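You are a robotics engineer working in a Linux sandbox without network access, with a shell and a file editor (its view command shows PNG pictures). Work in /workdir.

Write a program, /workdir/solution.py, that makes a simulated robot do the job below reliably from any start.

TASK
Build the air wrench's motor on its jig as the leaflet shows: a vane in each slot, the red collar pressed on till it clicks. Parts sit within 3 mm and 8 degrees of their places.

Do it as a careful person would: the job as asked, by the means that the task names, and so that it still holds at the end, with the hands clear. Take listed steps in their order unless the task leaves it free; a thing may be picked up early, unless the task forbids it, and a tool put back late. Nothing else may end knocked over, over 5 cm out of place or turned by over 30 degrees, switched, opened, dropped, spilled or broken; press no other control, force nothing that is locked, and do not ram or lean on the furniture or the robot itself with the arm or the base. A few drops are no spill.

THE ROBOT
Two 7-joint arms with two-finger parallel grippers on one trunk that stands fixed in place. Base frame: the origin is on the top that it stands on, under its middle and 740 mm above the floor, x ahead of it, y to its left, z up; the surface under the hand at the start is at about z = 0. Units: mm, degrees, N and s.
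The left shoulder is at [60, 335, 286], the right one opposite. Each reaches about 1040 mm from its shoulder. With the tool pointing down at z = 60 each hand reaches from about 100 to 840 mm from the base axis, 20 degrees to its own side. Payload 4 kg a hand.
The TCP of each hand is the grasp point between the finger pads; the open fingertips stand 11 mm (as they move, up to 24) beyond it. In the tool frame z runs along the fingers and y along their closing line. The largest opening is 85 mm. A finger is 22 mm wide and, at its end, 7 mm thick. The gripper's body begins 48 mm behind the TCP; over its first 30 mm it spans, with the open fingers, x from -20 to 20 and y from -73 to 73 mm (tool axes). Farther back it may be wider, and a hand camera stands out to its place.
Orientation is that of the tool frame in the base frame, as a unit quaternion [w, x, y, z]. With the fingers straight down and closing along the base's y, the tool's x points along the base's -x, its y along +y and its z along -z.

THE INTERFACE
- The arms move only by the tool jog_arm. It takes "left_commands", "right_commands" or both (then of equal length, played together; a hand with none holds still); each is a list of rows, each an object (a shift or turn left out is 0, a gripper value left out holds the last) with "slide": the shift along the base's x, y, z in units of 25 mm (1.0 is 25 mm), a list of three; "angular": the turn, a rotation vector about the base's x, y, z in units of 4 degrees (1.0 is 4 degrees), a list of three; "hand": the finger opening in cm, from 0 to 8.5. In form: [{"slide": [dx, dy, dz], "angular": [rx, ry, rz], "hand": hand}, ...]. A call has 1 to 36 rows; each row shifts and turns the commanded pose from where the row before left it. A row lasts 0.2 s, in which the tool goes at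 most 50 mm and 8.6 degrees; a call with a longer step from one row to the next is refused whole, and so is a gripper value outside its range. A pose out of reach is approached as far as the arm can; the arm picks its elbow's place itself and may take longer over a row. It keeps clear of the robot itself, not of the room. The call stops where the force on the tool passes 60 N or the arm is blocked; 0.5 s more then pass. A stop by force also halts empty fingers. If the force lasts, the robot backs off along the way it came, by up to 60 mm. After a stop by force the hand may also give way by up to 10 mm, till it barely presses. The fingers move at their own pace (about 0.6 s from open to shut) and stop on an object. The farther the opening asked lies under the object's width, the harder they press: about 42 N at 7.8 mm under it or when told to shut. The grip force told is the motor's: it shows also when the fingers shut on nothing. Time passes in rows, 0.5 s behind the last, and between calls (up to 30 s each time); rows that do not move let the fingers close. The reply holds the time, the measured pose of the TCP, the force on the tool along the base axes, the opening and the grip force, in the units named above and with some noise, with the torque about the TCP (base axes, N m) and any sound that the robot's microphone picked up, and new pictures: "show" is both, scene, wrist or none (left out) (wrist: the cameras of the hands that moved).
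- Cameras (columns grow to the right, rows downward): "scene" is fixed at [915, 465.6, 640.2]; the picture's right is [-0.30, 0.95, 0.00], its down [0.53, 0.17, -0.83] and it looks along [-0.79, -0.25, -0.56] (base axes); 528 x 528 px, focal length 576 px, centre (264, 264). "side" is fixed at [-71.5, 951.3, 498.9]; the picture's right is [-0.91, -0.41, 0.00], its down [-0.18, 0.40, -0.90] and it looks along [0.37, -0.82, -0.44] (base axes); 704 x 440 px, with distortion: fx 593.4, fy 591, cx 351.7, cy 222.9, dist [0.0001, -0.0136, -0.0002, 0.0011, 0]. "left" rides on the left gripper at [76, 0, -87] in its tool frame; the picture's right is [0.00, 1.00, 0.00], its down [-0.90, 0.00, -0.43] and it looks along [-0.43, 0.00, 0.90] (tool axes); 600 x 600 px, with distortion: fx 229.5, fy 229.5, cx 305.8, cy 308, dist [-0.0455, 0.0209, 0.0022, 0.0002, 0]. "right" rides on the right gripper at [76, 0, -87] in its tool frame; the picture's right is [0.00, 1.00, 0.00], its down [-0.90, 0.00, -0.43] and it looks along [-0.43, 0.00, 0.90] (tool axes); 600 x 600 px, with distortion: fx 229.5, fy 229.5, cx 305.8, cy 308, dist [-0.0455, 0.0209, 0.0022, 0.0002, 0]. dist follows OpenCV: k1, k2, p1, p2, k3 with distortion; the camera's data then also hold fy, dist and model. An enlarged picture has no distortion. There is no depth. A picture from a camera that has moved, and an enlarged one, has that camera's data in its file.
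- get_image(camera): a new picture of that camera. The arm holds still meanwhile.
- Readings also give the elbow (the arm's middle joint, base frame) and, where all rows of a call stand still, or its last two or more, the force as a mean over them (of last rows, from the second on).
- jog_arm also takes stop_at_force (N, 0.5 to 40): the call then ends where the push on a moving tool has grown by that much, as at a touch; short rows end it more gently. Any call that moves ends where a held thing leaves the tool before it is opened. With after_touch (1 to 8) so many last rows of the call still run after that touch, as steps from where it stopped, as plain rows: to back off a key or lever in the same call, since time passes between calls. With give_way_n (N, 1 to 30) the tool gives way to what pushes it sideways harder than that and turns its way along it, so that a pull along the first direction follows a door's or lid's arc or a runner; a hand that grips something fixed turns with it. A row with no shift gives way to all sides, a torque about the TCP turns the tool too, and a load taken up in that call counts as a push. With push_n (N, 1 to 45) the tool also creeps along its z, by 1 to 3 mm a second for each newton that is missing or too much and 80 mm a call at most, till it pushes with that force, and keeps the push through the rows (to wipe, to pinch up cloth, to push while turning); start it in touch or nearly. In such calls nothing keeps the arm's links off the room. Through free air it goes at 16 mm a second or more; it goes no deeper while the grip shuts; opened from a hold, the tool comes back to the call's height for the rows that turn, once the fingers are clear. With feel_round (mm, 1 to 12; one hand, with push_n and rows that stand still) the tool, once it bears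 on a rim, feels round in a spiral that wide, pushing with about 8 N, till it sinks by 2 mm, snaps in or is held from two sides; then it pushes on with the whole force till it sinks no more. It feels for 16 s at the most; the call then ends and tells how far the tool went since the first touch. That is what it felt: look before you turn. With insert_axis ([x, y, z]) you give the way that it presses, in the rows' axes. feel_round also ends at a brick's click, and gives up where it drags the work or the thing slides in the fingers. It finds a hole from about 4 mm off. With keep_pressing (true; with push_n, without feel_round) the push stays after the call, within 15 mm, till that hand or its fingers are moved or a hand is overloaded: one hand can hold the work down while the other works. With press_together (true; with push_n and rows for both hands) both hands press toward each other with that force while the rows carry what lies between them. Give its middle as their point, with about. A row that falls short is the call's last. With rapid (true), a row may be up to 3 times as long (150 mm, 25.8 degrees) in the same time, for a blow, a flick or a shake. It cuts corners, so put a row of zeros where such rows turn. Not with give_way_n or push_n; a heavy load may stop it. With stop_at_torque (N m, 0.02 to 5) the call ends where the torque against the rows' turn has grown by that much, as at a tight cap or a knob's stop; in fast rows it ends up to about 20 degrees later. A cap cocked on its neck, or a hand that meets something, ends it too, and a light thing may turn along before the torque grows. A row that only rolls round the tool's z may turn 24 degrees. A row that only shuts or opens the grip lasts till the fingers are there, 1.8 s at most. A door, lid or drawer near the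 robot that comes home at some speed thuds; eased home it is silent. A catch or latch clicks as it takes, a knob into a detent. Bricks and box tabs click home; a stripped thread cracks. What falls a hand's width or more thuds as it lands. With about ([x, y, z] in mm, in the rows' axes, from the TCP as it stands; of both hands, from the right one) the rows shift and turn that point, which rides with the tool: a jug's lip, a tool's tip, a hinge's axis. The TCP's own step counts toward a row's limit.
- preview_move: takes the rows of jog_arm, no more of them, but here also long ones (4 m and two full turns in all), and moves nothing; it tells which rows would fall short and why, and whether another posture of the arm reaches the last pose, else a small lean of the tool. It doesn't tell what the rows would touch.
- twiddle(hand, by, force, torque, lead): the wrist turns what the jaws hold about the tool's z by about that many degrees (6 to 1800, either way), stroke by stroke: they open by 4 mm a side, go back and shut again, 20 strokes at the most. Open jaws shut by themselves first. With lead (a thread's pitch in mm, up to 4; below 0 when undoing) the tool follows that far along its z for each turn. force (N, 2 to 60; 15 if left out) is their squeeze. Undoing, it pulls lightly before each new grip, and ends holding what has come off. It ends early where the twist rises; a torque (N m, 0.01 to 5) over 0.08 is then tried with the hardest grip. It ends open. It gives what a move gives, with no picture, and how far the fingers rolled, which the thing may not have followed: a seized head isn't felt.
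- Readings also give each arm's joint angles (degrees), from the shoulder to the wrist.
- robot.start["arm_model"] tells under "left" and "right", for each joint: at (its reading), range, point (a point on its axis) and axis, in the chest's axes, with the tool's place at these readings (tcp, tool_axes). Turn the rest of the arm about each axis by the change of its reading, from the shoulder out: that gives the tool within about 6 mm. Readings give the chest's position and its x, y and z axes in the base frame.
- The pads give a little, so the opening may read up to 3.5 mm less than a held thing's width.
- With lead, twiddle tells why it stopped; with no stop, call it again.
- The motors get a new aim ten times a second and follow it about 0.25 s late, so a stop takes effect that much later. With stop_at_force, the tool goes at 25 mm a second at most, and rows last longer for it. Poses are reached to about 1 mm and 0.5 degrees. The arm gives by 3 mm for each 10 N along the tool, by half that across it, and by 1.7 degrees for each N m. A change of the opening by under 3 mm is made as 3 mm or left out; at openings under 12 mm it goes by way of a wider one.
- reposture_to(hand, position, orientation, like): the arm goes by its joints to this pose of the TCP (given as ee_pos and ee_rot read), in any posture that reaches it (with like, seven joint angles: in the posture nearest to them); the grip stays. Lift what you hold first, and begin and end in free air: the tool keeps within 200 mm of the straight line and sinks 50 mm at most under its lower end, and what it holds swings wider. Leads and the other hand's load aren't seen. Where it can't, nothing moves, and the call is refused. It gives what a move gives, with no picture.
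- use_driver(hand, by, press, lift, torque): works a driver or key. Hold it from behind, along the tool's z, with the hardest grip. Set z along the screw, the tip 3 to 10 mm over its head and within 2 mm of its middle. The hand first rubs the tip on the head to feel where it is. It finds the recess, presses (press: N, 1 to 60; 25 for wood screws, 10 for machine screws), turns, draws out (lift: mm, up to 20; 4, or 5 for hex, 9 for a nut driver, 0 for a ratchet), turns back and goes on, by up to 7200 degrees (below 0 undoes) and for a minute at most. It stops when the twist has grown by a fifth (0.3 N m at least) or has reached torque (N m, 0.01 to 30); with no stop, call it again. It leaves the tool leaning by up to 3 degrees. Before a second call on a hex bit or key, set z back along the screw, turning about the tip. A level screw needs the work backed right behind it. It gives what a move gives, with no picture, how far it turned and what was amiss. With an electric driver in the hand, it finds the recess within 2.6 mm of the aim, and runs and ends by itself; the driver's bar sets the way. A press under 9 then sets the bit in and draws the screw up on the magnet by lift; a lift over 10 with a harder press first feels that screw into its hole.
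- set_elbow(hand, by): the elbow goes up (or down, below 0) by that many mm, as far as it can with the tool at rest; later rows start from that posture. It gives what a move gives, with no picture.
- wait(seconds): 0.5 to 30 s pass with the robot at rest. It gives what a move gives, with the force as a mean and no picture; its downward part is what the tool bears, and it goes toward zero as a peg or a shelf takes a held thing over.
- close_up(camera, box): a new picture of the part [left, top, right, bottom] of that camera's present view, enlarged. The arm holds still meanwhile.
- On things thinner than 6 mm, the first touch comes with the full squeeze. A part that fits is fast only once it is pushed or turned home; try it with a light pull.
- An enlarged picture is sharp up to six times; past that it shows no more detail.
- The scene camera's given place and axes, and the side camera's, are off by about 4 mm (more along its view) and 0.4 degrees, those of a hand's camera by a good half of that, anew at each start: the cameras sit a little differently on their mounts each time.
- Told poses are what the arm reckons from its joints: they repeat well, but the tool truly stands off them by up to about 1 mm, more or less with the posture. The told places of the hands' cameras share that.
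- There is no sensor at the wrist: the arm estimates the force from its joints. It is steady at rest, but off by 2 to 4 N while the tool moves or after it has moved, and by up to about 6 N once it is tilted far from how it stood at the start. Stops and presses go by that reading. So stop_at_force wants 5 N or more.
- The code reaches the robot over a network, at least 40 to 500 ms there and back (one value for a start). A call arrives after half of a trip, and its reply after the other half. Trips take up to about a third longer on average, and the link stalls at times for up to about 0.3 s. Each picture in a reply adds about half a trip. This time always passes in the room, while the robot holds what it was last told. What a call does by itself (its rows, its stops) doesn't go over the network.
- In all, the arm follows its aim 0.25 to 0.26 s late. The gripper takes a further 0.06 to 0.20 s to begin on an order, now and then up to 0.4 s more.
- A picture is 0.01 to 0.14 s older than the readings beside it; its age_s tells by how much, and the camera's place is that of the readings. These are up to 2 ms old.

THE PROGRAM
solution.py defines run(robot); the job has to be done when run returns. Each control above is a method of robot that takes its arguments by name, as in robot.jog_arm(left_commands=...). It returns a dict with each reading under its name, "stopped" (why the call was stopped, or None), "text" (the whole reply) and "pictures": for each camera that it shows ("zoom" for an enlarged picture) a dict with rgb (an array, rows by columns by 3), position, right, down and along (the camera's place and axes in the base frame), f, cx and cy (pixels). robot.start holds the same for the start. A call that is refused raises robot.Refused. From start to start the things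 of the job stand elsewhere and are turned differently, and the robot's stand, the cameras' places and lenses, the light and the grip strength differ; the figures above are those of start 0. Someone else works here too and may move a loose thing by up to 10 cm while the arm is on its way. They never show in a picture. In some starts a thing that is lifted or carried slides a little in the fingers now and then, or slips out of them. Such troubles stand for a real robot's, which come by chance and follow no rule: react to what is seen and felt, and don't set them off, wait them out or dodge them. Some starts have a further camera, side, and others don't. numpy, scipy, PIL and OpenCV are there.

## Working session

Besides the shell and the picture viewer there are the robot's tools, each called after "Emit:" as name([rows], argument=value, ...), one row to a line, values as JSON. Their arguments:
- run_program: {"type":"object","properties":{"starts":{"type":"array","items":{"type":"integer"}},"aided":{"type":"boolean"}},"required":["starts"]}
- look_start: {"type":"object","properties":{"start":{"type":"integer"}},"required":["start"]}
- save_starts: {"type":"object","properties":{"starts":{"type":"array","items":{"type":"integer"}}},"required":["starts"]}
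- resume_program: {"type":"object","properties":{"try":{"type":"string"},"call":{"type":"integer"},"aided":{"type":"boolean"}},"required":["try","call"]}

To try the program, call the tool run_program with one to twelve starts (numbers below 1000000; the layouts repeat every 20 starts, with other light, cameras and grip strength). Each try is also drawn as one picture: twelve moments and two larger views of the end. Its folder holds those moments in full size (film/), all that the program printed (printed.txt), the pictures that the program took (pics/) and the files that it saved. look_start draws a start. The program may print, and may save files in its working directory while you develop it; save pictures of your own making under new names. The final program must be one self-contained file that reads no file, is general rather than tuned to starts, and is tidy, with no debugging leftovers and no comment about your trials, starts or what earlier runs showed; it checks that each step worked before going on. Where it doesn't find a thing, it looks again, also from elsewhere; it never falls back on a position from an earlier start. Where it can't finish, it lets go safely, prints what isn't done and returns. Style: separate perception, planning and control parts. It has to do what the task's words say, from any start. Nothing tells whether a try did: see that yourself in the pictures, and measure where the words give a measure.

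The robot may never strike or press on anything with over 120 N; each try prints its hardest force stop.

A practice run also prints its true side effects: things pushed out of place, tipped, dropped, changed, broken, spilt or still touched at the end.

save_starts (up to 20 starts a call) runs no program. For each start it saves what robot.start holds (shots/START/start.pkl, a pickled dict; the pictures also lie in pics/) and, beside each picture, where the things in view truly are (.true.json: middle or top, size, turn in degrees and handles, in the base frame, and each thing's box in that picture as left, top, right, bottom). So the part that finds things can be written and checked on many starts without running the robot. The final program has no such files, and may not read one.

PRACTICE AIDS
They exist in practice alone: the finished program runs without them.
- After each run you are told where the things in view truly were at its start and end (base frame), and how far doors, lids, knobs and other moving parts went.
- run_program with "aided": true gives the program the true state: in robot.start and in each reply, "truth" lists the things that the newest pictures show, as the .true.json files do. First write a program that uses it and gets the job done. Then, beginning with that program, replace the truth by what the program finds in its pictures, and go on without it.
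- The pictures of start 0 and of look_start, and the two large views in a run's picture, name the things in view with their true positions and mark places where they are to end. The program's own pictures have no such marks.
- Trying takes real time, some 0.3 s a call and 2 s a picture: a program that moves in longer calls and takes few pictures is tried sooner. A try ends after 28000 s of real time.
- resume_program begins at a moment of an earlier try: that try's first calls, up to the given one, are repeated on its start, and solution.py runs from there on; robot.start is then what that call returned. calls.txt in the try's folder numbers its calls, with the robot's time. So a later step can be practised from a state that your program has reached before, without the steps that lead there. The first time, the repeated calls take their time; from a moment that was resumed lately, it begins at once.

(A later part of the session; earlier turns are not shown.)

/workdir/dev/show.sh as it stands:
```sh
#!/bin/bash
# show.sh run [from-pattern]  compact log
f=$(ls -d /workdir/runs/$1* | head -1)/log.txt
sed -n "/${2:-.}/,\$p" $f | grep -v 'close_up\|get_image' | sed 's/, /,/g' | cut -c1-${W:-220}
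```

```bash
cd /workdir && cat src/31_plans.py; cat dev/brief.sh; cat dev/spy.py
```

```text
# ======================================================================================
# Planning: reach, grasps and routes
# ======================================================================================

TRAVEL_HEIGHT = 128.0    # all that stands on the bench is lower, but for the leaflet
HOVER = 14.0             # from a part's top to the fingertips, for the last look at it
APPROACH_GAP = 14.0      # how much wider than a part the fingers come down around it
RELEASE_GAP = 9.0


def pointing_down(position, yaw, lean=0.0):
    """A tool pose; the camera is on the side opposite to yaw, and leaning lowers it."""
    return upright(position, yaw) @ turn(y=180 - lean)


def raised(pose, by):
    return shift(z=by) @ pose


def wrist_of(tool):
    return tool[:3, 3] - WRIST_BEHIND * tool[:3, 2]


class Reach:
    """What one arm can reach with its elbow up."""
    UPPER_ARM, FOREARM = 420.8, 314.4
    NEAREST, FARTHEST = 254.0, 722.0    # from the shoulder to the wrist

    def __init__(self, shoulder):
        self.shoulder = np.asarray(shoulder, float)
        # The arm keeps this far from the trunk's pole and from the other arm's base.
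        self.columns = ((np.zeros(2), 105.0), (self.shoulder[:2] * [1, -1], 140.0))

    def azimuth(self, tool):
        return bearing_of(wrist_of(tool) - self.shoulder)

    def roll(self, tool):
        """The tool's turn against the arm; the last joint can't take it through 0."""
        return (heading(tool) - self.azimuth(tool)) % 360

    def _slopes(self, tool):
        """How steeply the upper arm and the forearm rise, in radians."""
        to_wrist = wrist_of(tool) - self.shoulder
        span, upper, fore = length(to_wrist), self.UPPER_ARM, self.FOREARM
        cosines = np.array([upper ** 2 + span ** 2 - fore ** 2, fore ** 2 + span ** 2 - upper ** 2]) / [upper, fore]
        return np.arcsin(to_wrist[2] / span) + np.arccos(np.clip(cosines / (2 * span), -1, 1)) * [1, -1]

    def elbow_height(self, tool):
        return self.shoulder[2] + self.UPPER_ARM * np.sin(self._slopes(tool)[0])

    def joints(self, tool):
        """About the joint angles of the plain posture for this pose."""
        upper, fore = np.degrees(self._slopes(tool))
        sense = -np.sign(self.shoulder[1])
        return [sense * self.azimuth(tool), 90 - upper, 0, upper - fore, 0, 90 + fore, sense * (self.roll(tool) - 180)]

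    def strain(self, tool):
        """How awkward the pose is: 0 at ease, infinite out of reach."""
        to_wrist = wrist_of(tool) - self.shoulder
        span, roll, azimuth = length(to_wrist), abs(self.roll(tool) - 180), bearing_of(to_wrist)
        if not self.NEAREST < span < self.FARTHEST or roll > 158 or abs(azimuth) > 140 or length(to_wrist[:2]) < 150:
            return np.inf
        spare = np.inf
        for column, room in self.columns:
            offset = column - self.shoulder[:2]
            share = np.clip(offset @ to_wrist[:2] / (to_wrist[:2] @ to_wrist[:2]), 0, 1)
            spare = min(spare, length(offset - share * to_wrist[:2]) - room)
        slope = self._slopes(tool)[1]
        forearm = np.cos(slope) * direction(azimuth) + [0, 0, np.sin(slope)]
        flex = np.degrees(np.arccos(np.clip(forearm @ tool[:3, 2], -1, 1)))
        if flex > 110 or spare < 0:
            return np.inf
        excess = [(340 - span) / 55, (span - 620) / 70, (roll - 105) / 35, (abs(azimuth) - 85) / 35, (flex - 95) / 12,
                  (25 - spare) / 12]
        return float(np.sum(np.maximum(excess, 0) ** 2))


def grasps(part):
    """Poses of the tool in the part's frame, with how little they are liked."""
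    kind = part.kind
    if part.lying:
        yield from lying_grasps(kind)
        return
    for spin in range(0, 360, 180 if kind is VANE else 15):
        # With its hole on the closing line, a part can't swing in the fingers if it misses the dowel.
        swing = 5 * abs(direction(spin)[0]) if kind.period == 360 else 0.0
        for lean in (0, 10, -10, 20, -20, 30, -30):
            # A leaning hand takes a flat part with the low corners of its fingers.
            corner = 6.0 * np.sign(lean) if kind.height < 20 else 0.0
            for offset in {VANE: (8.0, -8.0), BRONZE: (corner,) if lean else (4.0, -4.0)}.get(kind, (corner,)):
                height = kind.tips + FINGER_HALF_WIDTH * abs(np.sin(np.radians(lean)))
                tips = turn(z=spin) @ pointing_down([offset, 0, height], 0, lean)
                yield tips @ shift(z=-tip_reach(kind.width)), swing + 4 * (lean != 0) + abs(lean) / 5 + (lean / 15) ** 2


def lying_grasps(kind):
    """The hand leans toward the part's top, so that it can stand it up by leaning as far the other way."""
    for lean in (45, 35, 55):
        sin, cos = np.sin(np.radians(lean)), np.cos(np.radians(lean))
        depth = min(12.0, (kind.lying[2, 3] - 1.5 - FINGER_HALF_WIDTH * sin) / cos)
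        tool = pointing_down([0, 0, kind.lying[2, 3]], 0, -lean)
        yield inverse(kind.lying) @ tool @ shift(z=depth - tip_reach(grip_width(kind, True))), abs(lean - 45) / 5


def grip_width(kind, lying):
    return 2 * max(kind.bulk)[0] if lying else kind.width


def hover_over(part, tool):
    """The tool pose straight above the grasp from which the part is last looked at."""
    top = part_shape(part.kind).at(part.pose).points[:, 2].max()
    lowest = hand_shape(grip_width(part.kind, part.lying) + APPROACH_GAP).at(tool).points[:, 2].min()
    return raised(tool, top + HOVER - lowest)


def crowding(tool, openings, things, least=1.2):
    """How tight it is for the hand: 0 in the open, infinite with less than the least gap."""
    hands = [hand_shape(opening).at(tool) for opening in openings]
    if min(hand.points[:, 2].min() for hand in hands) < 0.5:
        return np.inf
    gaps = np.min([hand.gaps(things) for hand in hands], axis=0)
    return np.inf if gaps.min() < least else float(np.sum(4 * np.exp(-gaps[gaps < 20] / 4)))


def effort(reach, tool):
    """The strain of the pose and of the way up from it."""
    return max(reach.strain(tool), reach.strain(raised(tool, 70)))


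@dataclass
class Transfer:
    """One way to take a part and bring it to a goal."""
    cost: float
    side: str
    grasp: np.ndarray    # the tool's pose in the part's frame
    goal: np.ndarray     # the part's pose where it is let go


def seat_goals(bench, part):
    """The poses in which a part may be let go into the motor, with how little they are liked."""
    kind = part.kind
    # The fingers can't follow a vane into its slot or the bearing into its recess; beside the
    # dowel they have to stay higher still. These parts slide down the rest of the way.
    lifts = {VANE: (6.8, 9.5, 13, 18, 25, 28.5, 32), BEARING: (6.4, 8, 10)}.get(kind, (0.0, 2.5))
    return [(raised(bench.seat(part) @ turn(z=spin), lift), lift - lifts[0] if kind is VANE else 5 * (lift - lifts[0]))
            for spin in np.arange(0, 360, kind.period or 15) for lift in lifts]


def resting_goals(bench, part, reaches):
    """Poses in which a part may be put down to be taken anew, turned about as it will be built in."""
    if part.pocket is not None:
        return [(part.pocket @ turn(z=spin), 0.0) for spin in np.arange(0, 360, part.kind.period or 30)]
    things, spots = bench.things(without=part), []
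    for x in range(-160, 161, 40):
        for y in range(-280, 281, 40):
            spot = bench.jig @ shift(x, y)
            room = post(35, 0, 60).at(spot).gaps(things, far=60).min()
            ease = min(reach.strain(pointing_down([*origin(spot)[:2], 40], reach.azimuth(spot) + 180)) for reach in reaches.values())
            if room > 20 and ease < 1:
                spots.append(((60 - room) / 8 + np.hypot(x, y) / 200 + 3 * ease, spot))
    goals = []
    for dislike, spot in sorted(spots, key=lambda each: each[0]):
        if len(goals) < 72 and all(apart(spot, goal) > 70 for goal, _ in goals):
            goals += [(spot @ turn(z=spin), dislike + (abs(spin) / 15 if part.kind.period == 360 else 0.0))
                      for spin in range(-180, 180, 30)]
    return goals


def transfers(bench, part, goals, reaches, busy_side=None, held=None):
    """The ways to bring the part to one of the goals in one go, best first.

    For a part that is in the fingers already, held is its pose in the tool frame and the opening.
    """
    things, found, known = bench.things(without=part), [], {}
    width = round(held[1]) if held else grip_width(part.kind, part.lying)

    def placing(tool):
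        key = (np.round(tool, 1) + 0.0).tobytes()
        if key not in known:
            efforts = {side: effort(reach, tool) for side, reach in reaches.items()}
            reached = min(efforts.values()) < np.inf
            tight = crowding(tool, (width, width + RELEASE_GAP), things, 0.2 if held else 1.2) if reached else 0
            known[key] = {side: each + tight for side, each in efforts.items()}
        return known[key]

    for grasp, dislike in [(inverse(held[0]), 0.0)] if held else grasps(part):
        pick = part.pose @ grasp
        efforts = {side: 0.0 if held else effort(reach, pick) for side, reach in reaches.items()}
        if min(efforts.values()) == np.inf:
            continue
        dislike += 0.0 if held else crowding(pick, (width, width + APPROACH_GAP), things)
        for goal, goal_dislike in goals if dislike < np.inf else ():
            place = goal @ grasp
            # A slot is best seen from outside.
            behind = part.kind is VANE and place[:2, 0] @ (origin(goal) - origin(bench.jig))[:2] < 0
            for side, reach in reaches.items():
                cost = (dislike + goal_dislike + efforts[side] + placing(place)[side] + 3 * behind
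                        + abs(reach.roll(place) - reach.roll(pick)) / (60 if held else 200) + 2.0 * (side != busy_side))
                if cost < np.inf:
                    found.append(Transfer(cost, side, grasp, goal))
    return sorted(found, key=lambda transfer: transfer.cost)


def lookout(bench, arm_reach, kind, goal, held):
    """The tool pose from which the camera sees, past the part in the fingers, what it has to meet."""
    built = max([JIG_RIM] + [part.kind.top for part in bench.parts if part.built])
    tool = raised(goal, built + 9 - goal[2, 3]) @ inverse(held)
    away = -direction(bearing_of(tool[:3, 0]))
    for back in np.array([1.0, 0.6, 0.3]) * (62 if kind.width > 40 else 40):
        if arm_reach.strain(shift(*(back * away)) @ tool) < arm_reach.strain(tool) + 3:
            return shift(*(back * away)) @ tool
    return tool


# What each kind of part has to meet on its way in.
MARKS = {DOWEL: ("jig",), BRONZE: ("jig", DOWEL), ROTOR: ("plate",), CYLINDER: ("plate", ROTOR, DOWEL), VANE: (ROTOR,),
         ALLOY: ("shaft", DOWEL), BEARING: ("shaft",), COLLAR: ("shaft",)}


def gates(bench, part, goal, marks):
    """The narrow places on the way in, each as the pose in which the part's underside passes it.

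    marks holds the poses of what the part has to meet, as they were just measured.
    """
    def at(pose, z, yaw=heading(goal)):
        return upright([*origin(pose)[:2], z], yaw)

    def over_dowel(yaw):
        return at(marks[DOWEL], DOWEL.top, yaw) @ shift(x=-PIN_OFFSET)

    kind = part.kind
    shoulder = ROTOR.seat + ROTOR_SHOULDER
    if kind is DOWEL:
        return [at(marks["jig"] @ shift(x=PIN_OFFSET), JIG_FLOOR)]
    if kind is BRONZE:
        return [over_dowel(heading(goal)), at(marks["jig"], JIG_RIM)]
    if kind is ROTOR:
        return [at(marks["plate"], BRONZE.top)]
    if kind is CYLINDER:
        # The bore is off centre: on the dowel's side it only just clears the rotor.
        return [over_dowel(heading(goal)), at(marks[ROTOR], shoulder) @ shift(x=0.7), at(marks["plate"], BRONZE.top)]
    if kind is VANE:
        wanted = heading(bench.jig) + part.angle
        slot = wrapped(heading(marks[ROTOR]) - wanted, ROTOR.period)
        room = 0.0 if abs(part.angle) < 60 else 0.3
        # Once it is in, the vane takes the rotor round to where the leaflet has it.
        return [at(at(marks[ROTOR], 0, wanted + off) @ shift(x=VANE_RADIUS + room), z, heading(goal) + off)
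                for off, z in ((slot, shoulder), (0.0, shoulder - 14))]
    if kind is ALLOY:
        yaw = bearing_of(origin(marks[DOWEL]) - origin(marks["shaft"]))
        between = blend(at(marks["shaft"], DOWEL.top, yaw), over_dowel(yaw), 0.5)
        return [at(blend(at(marks["shaft"], 0, yaw), between, 0.5), ROTOR.top, yaw), between]
    return [at(marks["shaft"], ROTOR.top)]


def pressing_pose(bench, part, opening, reach, present):
    """The tool pose whose fingertips rest on the part's top once it is home, turned little from the present one."""
    top, dowel = origin(bench.seat(part) @ shift(z=part.kind.height)), part_shape(DOWEL).at(bench.seat(bench.part(DOWEL)))

    def cost(tool):
        tight = 0.0 if part.kind is DOWEL else crowding(tool, (opening,), [dowel])
        return effort(reach, tool) + tight + abs(reach.roll(tool) - reach.roll(present)) / 100

    return min((pointing_down(top + [0, 0, tip_reach(opening)], heading(present) + spin) for spin in range(0, 360, 15)), key=cost)


def viewpoints(target, height, reaches, things, yaws=range(0, 360, 30)):
    """Tool poses at this height whose camera looks steeply down at the target, as (cost, side, pose), best first."""
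    found = []
    for yaw in yaws:
        for ahead in (30, 30 + 0.3 * height, 30 - 0.3 * height):
            tool = pointing_down([*target[:2], height], yaw) @ shift(x=-ahead)
            if hand_shape(85).at(tool).gaps(things).min() > 12:
                found += [(reach.strain(tool) + abs(ahead - 30) / 40 + abs(reach.roll(tool) - 180) / 500, side, tool)
                          for side, reach in reaches.items()]
    return sorted((each for each in found if each[0] < np.inf), key=lambda each: each[0])


def blend(start, goal, share, sweep=0.0):
    """The pose a share of the way to the goal; sweep is the turn about the vertical on that way."""
    rest = rotation_vector(turn(z=-sweep) @ goal @ inverse(start))
    pose = turn(z=share * sweep) @ turn(*(share * rest)) @ start
    pose[:3, 3] = origin(start) + share * (origin(goal) - origin(start))
    return pose


def straight(start, goal, step, sweep=0.0):
    """Poses on the straight way to the goal, at most step apart."""
    count = int(np.ceil(max(apart(start, goal) / step, max(abs(sweep), angle_between(start, goal)) / 8.0, 1) - 1e-6))
    return [blend(start, goal, (k + 1) / count, sweep) for k in range(count)]


def route(reach, start, roll, goal, body, things, step=35.0):
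    """A free way for the tool as two lists of poses: up and across, then down. None if there is none.

    roll is the tool's present turn against the arm, and body the shape of the hand with its load.
    """
    def level(tool, height):
        return raised(tool, max(0.0, height - body.at(tool).points[:, 2].min()))

    def across(first, second, bow):
        """The wrist swings round the shoulder, the more so the greater the bow."""
        swing = reach.azimuth(second) - reach.azimuth(first)
        radii = [length((wrist_of(tool) - reach.shoulder)[:2]) for tool in (first, second)]
        count = int(max(apart(first, second), np.radians(abs(swing)) * max(radii)) / step) + 1
        sweep = swing + reach.roll(second) - roll
        count = max(count, len(straight(first, second, step, sweep)))
        poses = []
        for share in np.arange(1, count + 1) / count:
            tool = blend(first, second, share, sweep)
            to_wrist = wrist_of(tool) - reach.shoulder
            bowed = (1 - bow) * length(to_wrist[:2]) + bow * np.interp(share, (0, 1), radii)
            needed = np.sqrt(max((reach.NEAREST + 8) ** 2 - to_wrist[2] ** 2, 150.0 ** 2))
            out = max(bowed, min(needed, *radii)) * direction(reach.azimuth(first) + share * swing)
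            poses.append(shift(*(out - to_wrist)[:2]) @ tool)
        return poses

    def gap(tool):
        return body.at(tool).gaps(things).min()

    for height in TRAVEL_HEIGHT + np.array([0, 60, 130, 310]):
        up, over = level(start, height), level(goal, height)
        for bow in (1.0, 0.5, 0.0, -0.7):
            poses = across(up, over, bow)
            if min(map(gap, poses)) >= max(0.0, min(12.0, gap(up) - 0.5, gap(over) - 0.5)):
                rise = straight(start, up, step) + [up] if apart(start, up) > 1 else []
                return rise + poses, straight(over, goal, step) if apart(over, goal) > 1 else []
    return None
#!/bin/bash
# brief.sh run [from]: log without plain moves
W=${W:-200} /workdir/dev/show.sh "$@" | sed 's/ q \[[^]]*\]//; s/  */ /g; s/\[ /[/g; s/ \]/]/g' | grep -v '^ #.* w [0-9.]* $\|set_elbow\|reposture_to\|^hunches\|^cal '
import os as _os, json as _json, pickle as _pickle, glob as _glob, time as _time
np.set_printoptions(precision=2, suppress=True, linewidth=200)
_LOG = open("log.txt", "a")
def say(*a):
    print(*[round(float(x), 2) if isinstance(x, (float, np.floating)) else x for x in a], file=_LOG, flush=True)
note = say
_SPY = [None]
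def checkpoint(job):
    spy = _SPY[0]
    state = dict(fixtures=job.bench.fixtures, parts=[(p.pose, p.pocket, p.built, p.inserted) for p in job.bench.parts], busy=job.crew.busy, last_seen=job.scout.last_seen,
                 start={k: v for k, v in spy.start.items() if k != "truth"}, arms={})
    for side, arm in job.crew.arms.items():
        d = {k: v for k, v in arm.__dict__.items() if k not in ("robot", "camera", "reach", "load")}
        state["arms"][side] = (d, None if arm.load is None else job.bench.parts.index(arm.load), arm.camera.correction, arm.camera.latest.mat)
    if spy.saved_start: state["start"] = spy.saved_start
    else:
        import os; _pickle.dump(state["start"], open("start.pkl", "wb")); state["start"] = spy.saved_start = os.path.abspath("start.pkl")
    _pickle.dump(state, open(f"state_{spy.n:04d}.pkl", "wb"))
    jig = job.bench.jig
    near = " ".join("%s(%.0f,%.0f,%.0f y%.0f t%.0f)" % (t['name'].split()[-1][:3] if 'plate' not in t['name'] else t['name'][:3], *moved(inverse(jig), t['centre']), wrapped(t['yaw'] + 90 - heading(jig)), t['tilt']) for t in getattr(spy, "last_truth", []) if np.hypot(*(np.array(t['centre']) - origin(jig))[:2]) < 40)
    return f"@{spy.n} cpu {_time.process_time():.0f} {near}"
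def revive(robot, folder, call):
    state = _pickle.load(open(_glob.glob(f"/workdir/runs/{folder}*")[0] + f"/state_{call:04d}.pkl", "rb"))
    robot.start = _pickle.load(open(state["start"], "rb")); robot.n = call; robot.saved_start = state["start"]
    job = Job(robot); job.bench.fixtures = state["fixtures"]; job.crew.busy = state["busy"]; job.scout.last_seen = state["last_seen"]
    for p, s in zip(job.bench.parts, state["parts"]): p.pose, p.pocket, p.built, p.inserted = (*s, s[2])[:4]
    for side, (d, load, correction, mat) in state["arms"].items():
        arm = job.crew.arms[side]; arm.__dict__.update(d); arm.load = None if load is None else job.bench.parts[load]
        arm.camera.correction = correction; arm.camera.latest.mat = mat
    return job
class Spy:
    def __init__(self, robot):
        self._r, self.start, self.n, self.saved_start = robot, robot.start, 0, None
        self.Refused = robot.Refused
        self.note(robot.start); _SPY[0] = self
    def note(self, reply):
        if reply.get("truth"):
            self.last_truth = reply["truth"]["things"] if isinstance(reply["truth"], dict) else reply["truth"]
    def __getattr__(self, name):
        def call(**kw):
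            try: reply = getattr(self._r, name)(**kw)
            except self.Refused as e: say("  REFUSED", name, e); raise
            self.n += 1
            self.note(reply)
            for cam, p in (reply.get("pictures") or {}).items(): p["file"] = _os.path.abspath(max(_glob.glob(f"pics/*_{cam}.png"), key=lambda f: int(f[5:].split("_")[0])))
            side = "left" if "left_commands" in kw else "right"
            if name == "jog_arm":
                rows = kw[f"{side}_commands"]
                extra = [l for l in reply["text"].split("\n") if not l.startswith(("stopped", "left_", "right_", "t:", "chest", "left joints", "right joints"))]
                say(f"  #{self.n} t{reply['t']} {side[0]} n{len(rows)}", {k: v for k, v in kw.items() if "commands" not in k} or "", rows[0].get("hand", ""),
                    reply[f"{side}_ee_pos"], "F", reply[f"{side}_wrist_force"], "w", reply[f"{side}_gripper_width"],
                    "q", np.round(reply[f"{side}_joint angles"]).astype(int).tolist(), (reply["stopped"] or "").replace("the force on the tool changed by as much as was asked; the commanded pose now lies on the row's line, as far along as the tool got","TOUCH"), extra or "")
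            elif name == "preview_move":
                say(f"  #{self.n} preview", reply["text"][:300]) if "fall short" in reply["text"] else 0
            elif "hand" in kw:
                h=kw["hand"]; say(f"  #{self.n} t{reply['t']} {name}", kw.get("by",""), reply[f"{h}_ee_pos"], "q", np.round(reply[f"{h}_joint angles"]).astype(int).tolist(), reply["stopped"] or "")
            else:
                say(f"  #{self.n} {name}", sorted(_glob.glob("pics/*.png"))[-1:])
            return reply
        return call
_plain_run = run
def run(robot):
    _plain_run(Spy(robot))

def true_offset(kind, pose, tool):
    """true middle minus measured middle, in tool axes, and the true tilt"""
    middle = origin(pose @ shift(z=kind.height / 2))
    found = [t for t in getattr(_SPY[0], "last_truth", []) if kind.name.split()[0] in t["name"] and not (kind is ROTOR and "bearing" in t["name"])]
    if not found: return None
    t = min(found, key=lambda t: length(t["centre"] - middle))
    return np.round((t["centre"] - middle) @ tool[:3, :3], 1).tolist(), t["tilt"]


def reference(job, arm):
    kind = arm.load.kind
    if kind in (VANE, DOWEL): return None
    middle, radius = part_shape(kind).at(arm.pose @ arm.held).ball
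    held, fit = measure_held(arm.camera.close(middle, min(2 * radius + 25, 100)), kind, arm.pose, arm.held, arm.opening)
    return origin(held) - origin(arm.held), rotation_vector(held @ inverse(arm.held)), round(float(fit), 2)

_view_init = View.__init__
def _init(self, picture, correction, mat=None):
    _view_init(self, picture, correction, mat); self.source = (picture.get("file"), correction, self.mat)
View.__init__ = _init
def _plain(x):
    if isinstance(x, View): return ("view", *x.source)
    if isinstance(x, Kind): return ("kind", x.name)
    if isinstance(x, Shape): return ("shape", x.frames, x.halves, x.rounds)
    if isinstance(x, Hunch): return ("hunch", _plain(x.thing), x.pose, x.lying, x.score)
    if isinstance(x, list): return [_plain(each) for each in x]
    return x
_REC = open("fits.pkl", "ab"); _DEPTH = [0]
def _recorded(function):
    def call(*args):
        _DEPTH[0] += 1
        try: result = function(*args)
        finally: _DEPTH[0] -= 1
        if not _DEPTH[0]:
            _pickle.dump((function.__name__, _SPY[0].n, [_plain(a) for a in args], result, getattr(_SPY[0], "last_truth", None)), _REC); _REC.flush()
        return result
    return call
measure_held, measure_built, measure_lying, recognise = map(_recorded, (measure_held, measure_built, measure_lying, recognise))
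_measure = measure
def _measure5(view, thing, guess, reach, turns, screens, freedom): return _measure(view, thing, guess, reach, turns, screens, freedom)
_measure5.__name__ = "measure"
_measure5 = _recorded(_measure5)
def measure(view, thing, guess, reach, turns, screens=(), freedom=FLAT): return _measure5(view, thing, guess, reach, turns, screens, freedom)
```

```bash
cd /workdir && cat runs/025_start4/printed.txt | tail -50 | cut -c1-260; W=230 dev/brief.sh 025_start4 | awk '/== vane/{f=1} f' | head -120
```

```text
bronze end plate: the right arm has no way there
vane: the left arm didn't get through: stopped in row 1 (left hand): the held thing left the tool; the commanded pose is now the measured one
vane: the left arm didn't get through: stopped in row 11 (left hand): the held thing left the tool; the commanded pose is now the measured one
alloy end plate: it didn't go in
bearing: the left arm didn't get through: stopped in row 11 (left hand): the held thing left the tool; the commanded pose is now the measured one
collar: it isn't where it was
The motor is built.
== vane 30 @184 cpu 12 dow(24,-1,60 y0 t1) bro(0,0,38 y1 t0) rot(0,0,73 y120 t0) cyl(1,0,66 y-1 t0)
plan left 26.6 lean 0 goal [204.96 115.56 70.]
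confirm [149.85 -160.45 8.] -269.93 was [149.11 -160.65 8.] 89.98 fit 1.0 colours 1.0
ref None
hold [-8.55 -0.37 63.04] moved [-0.28 -0.37 -0.39] [-0.06 -0.38 0.] fit 1.0 true ([-0.6,-0.3,0.5],0) tilt 0.35
mark rotor [0.15 0.13 0.] 0.4 fit 0.99
lowered [205.67 115.52 70.] [205.03 115.75 70.]
seat [0.77 0.35 0.] [0. 0. -2.09] fit 0.96 colours 1.0
== vane -30 @213 cpu 13 dow(24,-1,60 y0 t1) bro(0,0,38 y1 t0) rot(0,0,73 y120 t0) cyl(1,0,66 y-1 t0) van(11,6,67 y121 t0)
plan left 23.5 lean 0 goal [204.95 103.96 70.]
confirm [149.95 -130.56 8.] -269.81 was [149.11 -130.65 8.] 89.98 fit 1.0 colours 1.0
ref None
 #224 t317.1 l n12 [150.2,-139.1,117.6] F [-0.3,-2.2,0.0] w 0.0 stopped in row 1 (left hand): the held thing left the tool; the commanded pose is now the measured one 
SETBACK the left arm didn't get through: stopped in row 1 (left hand): the held thing left the tool; the commanded pose is now the measured one
== vane -30 @225 cpu 13 dow(24,-1,60 y0 t1) bro(0,0,38 y1 t0) rot(0,0,73 y120 t0) cyl(1,0,66 y-1 t0) van(11,6,67 y121 t0)
hold [-15.42 -0.21 56.45] moved [-7.09 -0.21 -6.45] [-0.16 -10.04 0.01] fit 0.64 true ([39.3,-10.7,82.1],0) tilt 10.4
mark rotor [-0.21 -0.36 0.] 0.49 fit 0.94
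lowered [205.17 104.04 72.94] [204.95 103.54 73.5]
seat [2.43 -0.06 0.] [0. 0. -1.78] fit 0.88 colours 0.0
seat [-0.14 0.61 0.] [0. 0. 1.37] fit 0.76 colours 0.83
== vane 90 @242 cpu 14 dow(24,-1,60 y0 t1) bro(0,0,38 y1 t0) rot(0,0,73 y120 t0) cyl(1,0,66 y-1 t0) van(11,6,67 y121 t0)
plan left 9.9 lean 0 goal [194.92 121.36 51.8]
confirm [149.91 -100.34 8.] 89.99 was [149.12 -100.65 8.] 89.98 fit 1.0 colours 1.0
ref None
hold [-7.87 -0.3 64.8] moved [0.01 -0.3 1.18] [0.09 0.01 0.] fit 1.0 true ([0.5,-0.2,-1.5],0) tilt 0.09
mark rotor [-0.04 -0.02 0.] 0.31 fit 0.99
lowered [194.14 122.01 50.97] [194.89 121.63 51.8]
seat [1.16 -0.14 0.] [0. 0. 0.46] fit 1.0 colours 1.0
== vane -90 @266 cpu 15 dow(24,-1,60 y0 t1) bro(0,0,38 y1 t0) rot(0,0,73 y120 t0) cyl(1,0,66 y-1 t0) van(0,12,67 y-180 t0) van(11,6,67 y121 t0)
plan left 6.8 lean 0 goal [194.91 98.16 51.8]
confirm [149.74 -70.62 8.] 89.92 was [149.13 -70.65 8.] 89.98 fit 1.0 colours 1.0
ref None
 #277 t390.0 l n11 [194.6,130.4,189.5] F [-0.1,-0.6,-0.6] w 0.0 stopped in row 11 (left hand): the held thing left the tool; the commanded pose is now the measured one 
SETBACK the left arm didn't get through: stopped in row 11 (left hand): the held thing left the tool; the commanded pose is now the measured one
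 #278 t391.2 l n3 [194.7,130.3,189.4] F [-0.1,-0.7,-0.6] w 0.0 ['heard: thud']
== vane -90 @278 cpu 15 dow(24,-1,60 y0 t1) bro(0,0,38 y1 t0) rot(0,0,73 y120 t0) cyl(1,0,66 y-1 t0) van(0,12,67 y-180 t0) van(11,6,67 y121 t0)
hold [-14.98 0.33 55.75] moved [-7.26 0.33 -6.78] [0.05 -10.29 -0.] fit 0.65 true ([19.6,-0.7,82.6],0) tilt 10.37
mark rotor [-0.05 -0.12 0.] 0.53 fit 0.93
lowered [195.24 98.23 62.38] [194.92 97.73 63.]
seat [5. 0.08 0.] [0. 0. 1.35] fit 0.93 colours 0.69
== vane 150 @293 cpu 16 dow(24,-1,60 y0 t1) bro(0,0,38 y1 t0) rot(0,0,73 y120 t0) cyl(1,0,66 y-1 t0) van(0,12,67 y-180 t0) van(11,6,67 y121 t0)
plan left 9.5 lean 0 goal [184.87 115.57 51.8]
confirm [149.95 -40.66 8.] -269.71 was [149.14 -40.65 8.] 89.98 fit 1.0 colours 1.0
ref None
hold [-8.13 -0.3 62.] moved [-0.37 -0.3 -0.82] [0.06 -0.51 -0.] fit 1.0 true ([-0.3,0.5,0.9],0) tilt 0.37
mark rotor [0.05 -0.16 0.] 0.38 fit 0.88
lowered [184.53 115.57 53.82] [184.73 115.6 54.5]
seat [0.16 0.37 0.] [0. 0. 0.49] fit 1.0 colours 1.0
== vane -150 @317 cpu 16 dow(24,-1,60 y0 t1) bro(0,0,38 y1 t0) rot(0,0,73 y120 t0) cyl(1,0,66 y-1 t0) van(-10,5,67 y-120 t0) van(0,12,67 y-180 t0) van(11,6,67 y121 t0)
plan left 7.0 lean 0 goal [184.86 103.97 51.8]
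confirm [149.8 -10.31 8.] 89.84 was [149.15 -10.65 8.] 89.98 fit 1.0 colours 0.94
ref None
hold [-7.89 -0.31 63.6] moved [0.12 -0.31 0.98] [0.41 0.17 0.] fit 0.97 true ([-0.2,0.3,-1.0],1) tilt 0.53
mark rotor [-0.24 -0.14 0.] 0.42 fit 0.91
lowered [184.53 103.17 51.32] [184.46 103.58 51.8]
seat [0.82 0.08 0.] [0. 0. 1.64] fit 1.0 colours 1.0
== alloy end plate 0.0 @341 cpu 17 dow(24,-1,60 y0 t1) bro(0,0,38 y1 t0) rot(0,0,73 y121 t0) cyl(1,0,66 y-1 t0) van(-10,-6,67 y-60 t0) van(-10,5,67 y-120 t0) van(0,12,67 y-180 t0) van(11,6,67 y121 t0)
plan left 4.7 lean 0 goal [194.91 109.76 89.]
confirm [252.21 18.65 0.] -18.87 was [252.55 18.84 0.] -18.82 fit 0.88 colours 0.45
ref (array([0.05, 0.33,-0.18]),array([-0.09, 0.53,-0.32]),0.91)
hold [-0.8 0.11 22.03] moved [-0.84 0.11 -0.07] [0.14 -0.27 -0.29] fit 0.98 true ([-0.5,-0.3,0.2],0) tilt 0.18
mark shaft [0.11 -0.22 0.] 0.0 fit 1.0
mark dowel [1.66 -0.87 0.] 0.0 fit 1.0
hold [-0.85 -0.02 23.22] moved [-0.06 -0.13 1.18] [0.03 -0.58 -0.22] fit 0.99 true ([0.3,0.2,-1.5],0) tilt 0.71
 #362 t497.4 l n5 {'stop_at_force': 7.0} [195.6,108.9,128.0] F [1.3,-1.6,-0.3] w 58.0 stopped in row 5 (left hand): TOUCH 
hold [-0.83 0.3 22.81] moved [0.02 0.32 -0.4] [-0.04 0.18 -0.16] fit 0.98 true ([0.6,0.2,-0.8],0) tilt 0.18
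SETBACK it didn't go in
== alloy end plate 0.0 @366 cpu 19 dow(24,-1,60 y0 t1) bro(0,0,38 y1 t0) rot(0,0,73 y121 t0) cyl(1,0,66 y-1 t0) van(-10,-6,67 y-60 t0) van(-10,5,67 y-120 t0) van(0,12,67 y-180 t0) van(11,6,67 y121 t0) all(0,-1,129 y-2 t1)
hold [-0.79 -0.09 22.48] moved [0.04 -0.39 -0.33] [-0.05 0.37 0.27] fit 0.99 true ([0.2,-0.0,-0.6],1) tilt 0.52
mark shaft [0.28 -0.42 0.] 0.0 fit 1.0
mark dowel [1.85 -0.9 0.] 0.0 fit 1.0
hold [-0.79 0.26 22.36] moved [0. 0.35 -0.12] [0.04 0.02 -0.1] fit 0.97 true ([-0.5,-0.6,-0.3],0) tilt 0.18
hold [-0.84 0.19 22.64] moved [-0.05 -0.07 0.28] [0.03 -0.45 -0.13] fit 0.99 true ([-0.1,-0.0,-0.8],0) tilt 0.34
lowered [196.01 109.38 88.05] [196.07 109.52 89.]
hold [-0.84 0.27 22.27] moved [-0. 0.08 -0.37] [-0.24 -0.01 0.05] fit 0.99 true ([0.4,-0.1,-0.6],0) tilt 0.38
seat [0.92 -1.01 -0.07] [-0.22 0.44 -1.34] fit 0.99 colours 0.52
== bearing 0.0 @384 cpu 20 dow(24,-1,60 y0 t1) bro(0,0,38 y1 t0) rot(1,0,73 y121 t0) cyl(1,0,66 y-1 t0) van(-10,-6,67 y-60 t0) van(-10,5,67 y-120 t0) van(0,12,67 y-180 t0) van(11,6,67 y121 t0) all(1,-1,95 y-2 t0)
plan left 4.2 lean 0 goal [194.91 109.76 99.4]
confirm [243.48 -69.41 0.] 0.0 was [242.96 -68.97 0.] 0.0 fit 1.0 colours 1.0
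ref (array([0.08,0.12,0.06]),array([-0.16, 0.81,-0.]),0.99)
 #396 t534.6 l n11 [155.5,110.1,154.8] F [0.1,0.5,0.2] w 0.0 stopped in row 11 (left hand): the held thing left the tool; the commanded pose is now the measured one 
SETBACK the left arm didn't get through: stopped in row 11 (left hand): the held thing left the tool; the commanded pose is now the measured one
== bearing 0.0 @398 cpu 22 dow(24,-1,60 y0 t1) bro(0,0,38 y1 t0) rot(1,0,73 y121 t0) cyl(1,0,66 y-1 t0) van(-10,-6,67 y-60 t0) van(-10,5,67 y-120 t0) van(0,12,67 y-180 t0) van(11,6,67 y121 t0) all(1,-1,95 y-2 t0)
recognise bearing False 0.12 [16.07 -69.96 0.] [14.56 -69.11 0.] 0 fit 0.16 colours 0.1
recognise bearing False 0.07 [30.07 192.04 0.] [20.7 185.62 0.] 0 fit 0.31 colours 0.11
recognise bearing False 0.68 [8.72 187.05 0.] [9.99 187.46 0.] 0 fit 1.0 colours 0.99
plan left 19.3 lean 30 goal [194.91 109.76 99.4]
confirm [10.38 186.42 0.] 0.0 was [9.99 187.46 0.] 0.0 fit 0.85 colours 0.99
ref (array([0.44, 0.19,-1.31]),array([-0.42, 3.66, 0.01]),0.77)
hold [6.61 0.34 31.43] moved [-3.11 0.34 3.23] [-0.84 0.18 -0.01] fit 0.81 true ([1.0,-0.1,-2.8],179) tilt 0.61
mark shaft [0.14 -0.26 0.] 0.0 fit 1.0
 #426 t566.2 l n6 {'stop_at_force': 14.0} [205.5,109.4,136.0] F [1.1,-0.1,2.8] w 27.2 stopped in row 6 (left hand): TOUCH 
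lowered [195.37 109.52 105.52] [195.16 109.6 99.4]
mark shaft [0.84 -0.76 0.] 0.0 fit 1.0
 #433 t574.1 l n18 {'stop_at_force': 7.0} [195.8,109.1,143.8] F [0.6,0.6,1.6] w 15.2 stopped in row 6 (left hand): TOUCH 
touch 18.22
pressed -0.18 False
seat [1.59 0.43 0.] [0. 0. 0.] fit 0.99 colours 0.88
== collar 0.0 @451 cpu 25 dow(24,-1,60 y0 t1) bro(0,0,38 y1 t0) rot(1,0,73 y120 t0) cyl(1,0,66 y-1 t0) van(-10,-6,67 y-60 t0) van(-10,6,67 y-120 t0) van(1,12,67 y-180 t0) van(11,6,67 y121 t0) all(2,0,95 y-2 t0) bea(1,0,97 y-134 t1
plan left 5.7 lean 0 goal [194.91 109.76 101.]
confirm [266.63 -180.74 0.] 0.0 was [260.19 -174.65 0.] 0.0 fit 0.01 colours 0.0
SETBACK it isn't where it was
== collar 0.0 @456 cpu 26 dow(24,-1,60 y0 t1) bro(0,0,38 y1 t0) rot(1,0,73 y120 t0) cyl(1,0,66 y-1 t0) van(-10,-6,67 y-60 t0) van(-10,6,67 y-120 t0) van(1,12,67 y-180 t0) van(11,6,67 y121 t0) all(2,0,95 y-2 t0) bea(1,0,97 y-134 t1
recognise collar False 0.79 [280.5 -264.08 0.] [280.47 -265.28 0.] 0 fit 1.0 colours 1.0
plan left 5.9 lean 0 goal [194.91 109.76 101.]
confirm [279.95 -265.24 0.] 0.0 was [280.47 -265.28 0.] 0.0 fit 0.96 colours 1.0
ref (array([-0.02, 0.19, 0.28]),array([-0.04,-0.24, 0.]),0.99)
hold [0.37 0.06 27.11] moved [0.02 0.06 0.11] [-0.28 0.24 -0.] fit 0.97 true ([0.8,-0.0,-0.3],0) tilt 0.31
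mark shaft [1.09 0.02 0.] 0.0 fit 0.98
lowered [196.15 109.64 102.89] [195.85 110.32 101.]
mark shaft [0.87 -0.24 0.] 0.0 fit 1.0
 #486 t638.6 l n12 {'stop_at_force': 7.0} [195.6,109.3,135.9] F [-1.2,-0.4,1.6] w 15.6 stopped in row 11 (left hand): TOUCH 
touch 1.32
 #489 t642.3 l n3 [195.6,109.3,134.5] F [-0.1,-0.4,16.1] w 15.6 ['heard: snap']
pressed -0.08 True
seat [0.5 0.59 0.] [0. 0. 0.] fit 0.95 colours 0.97
```

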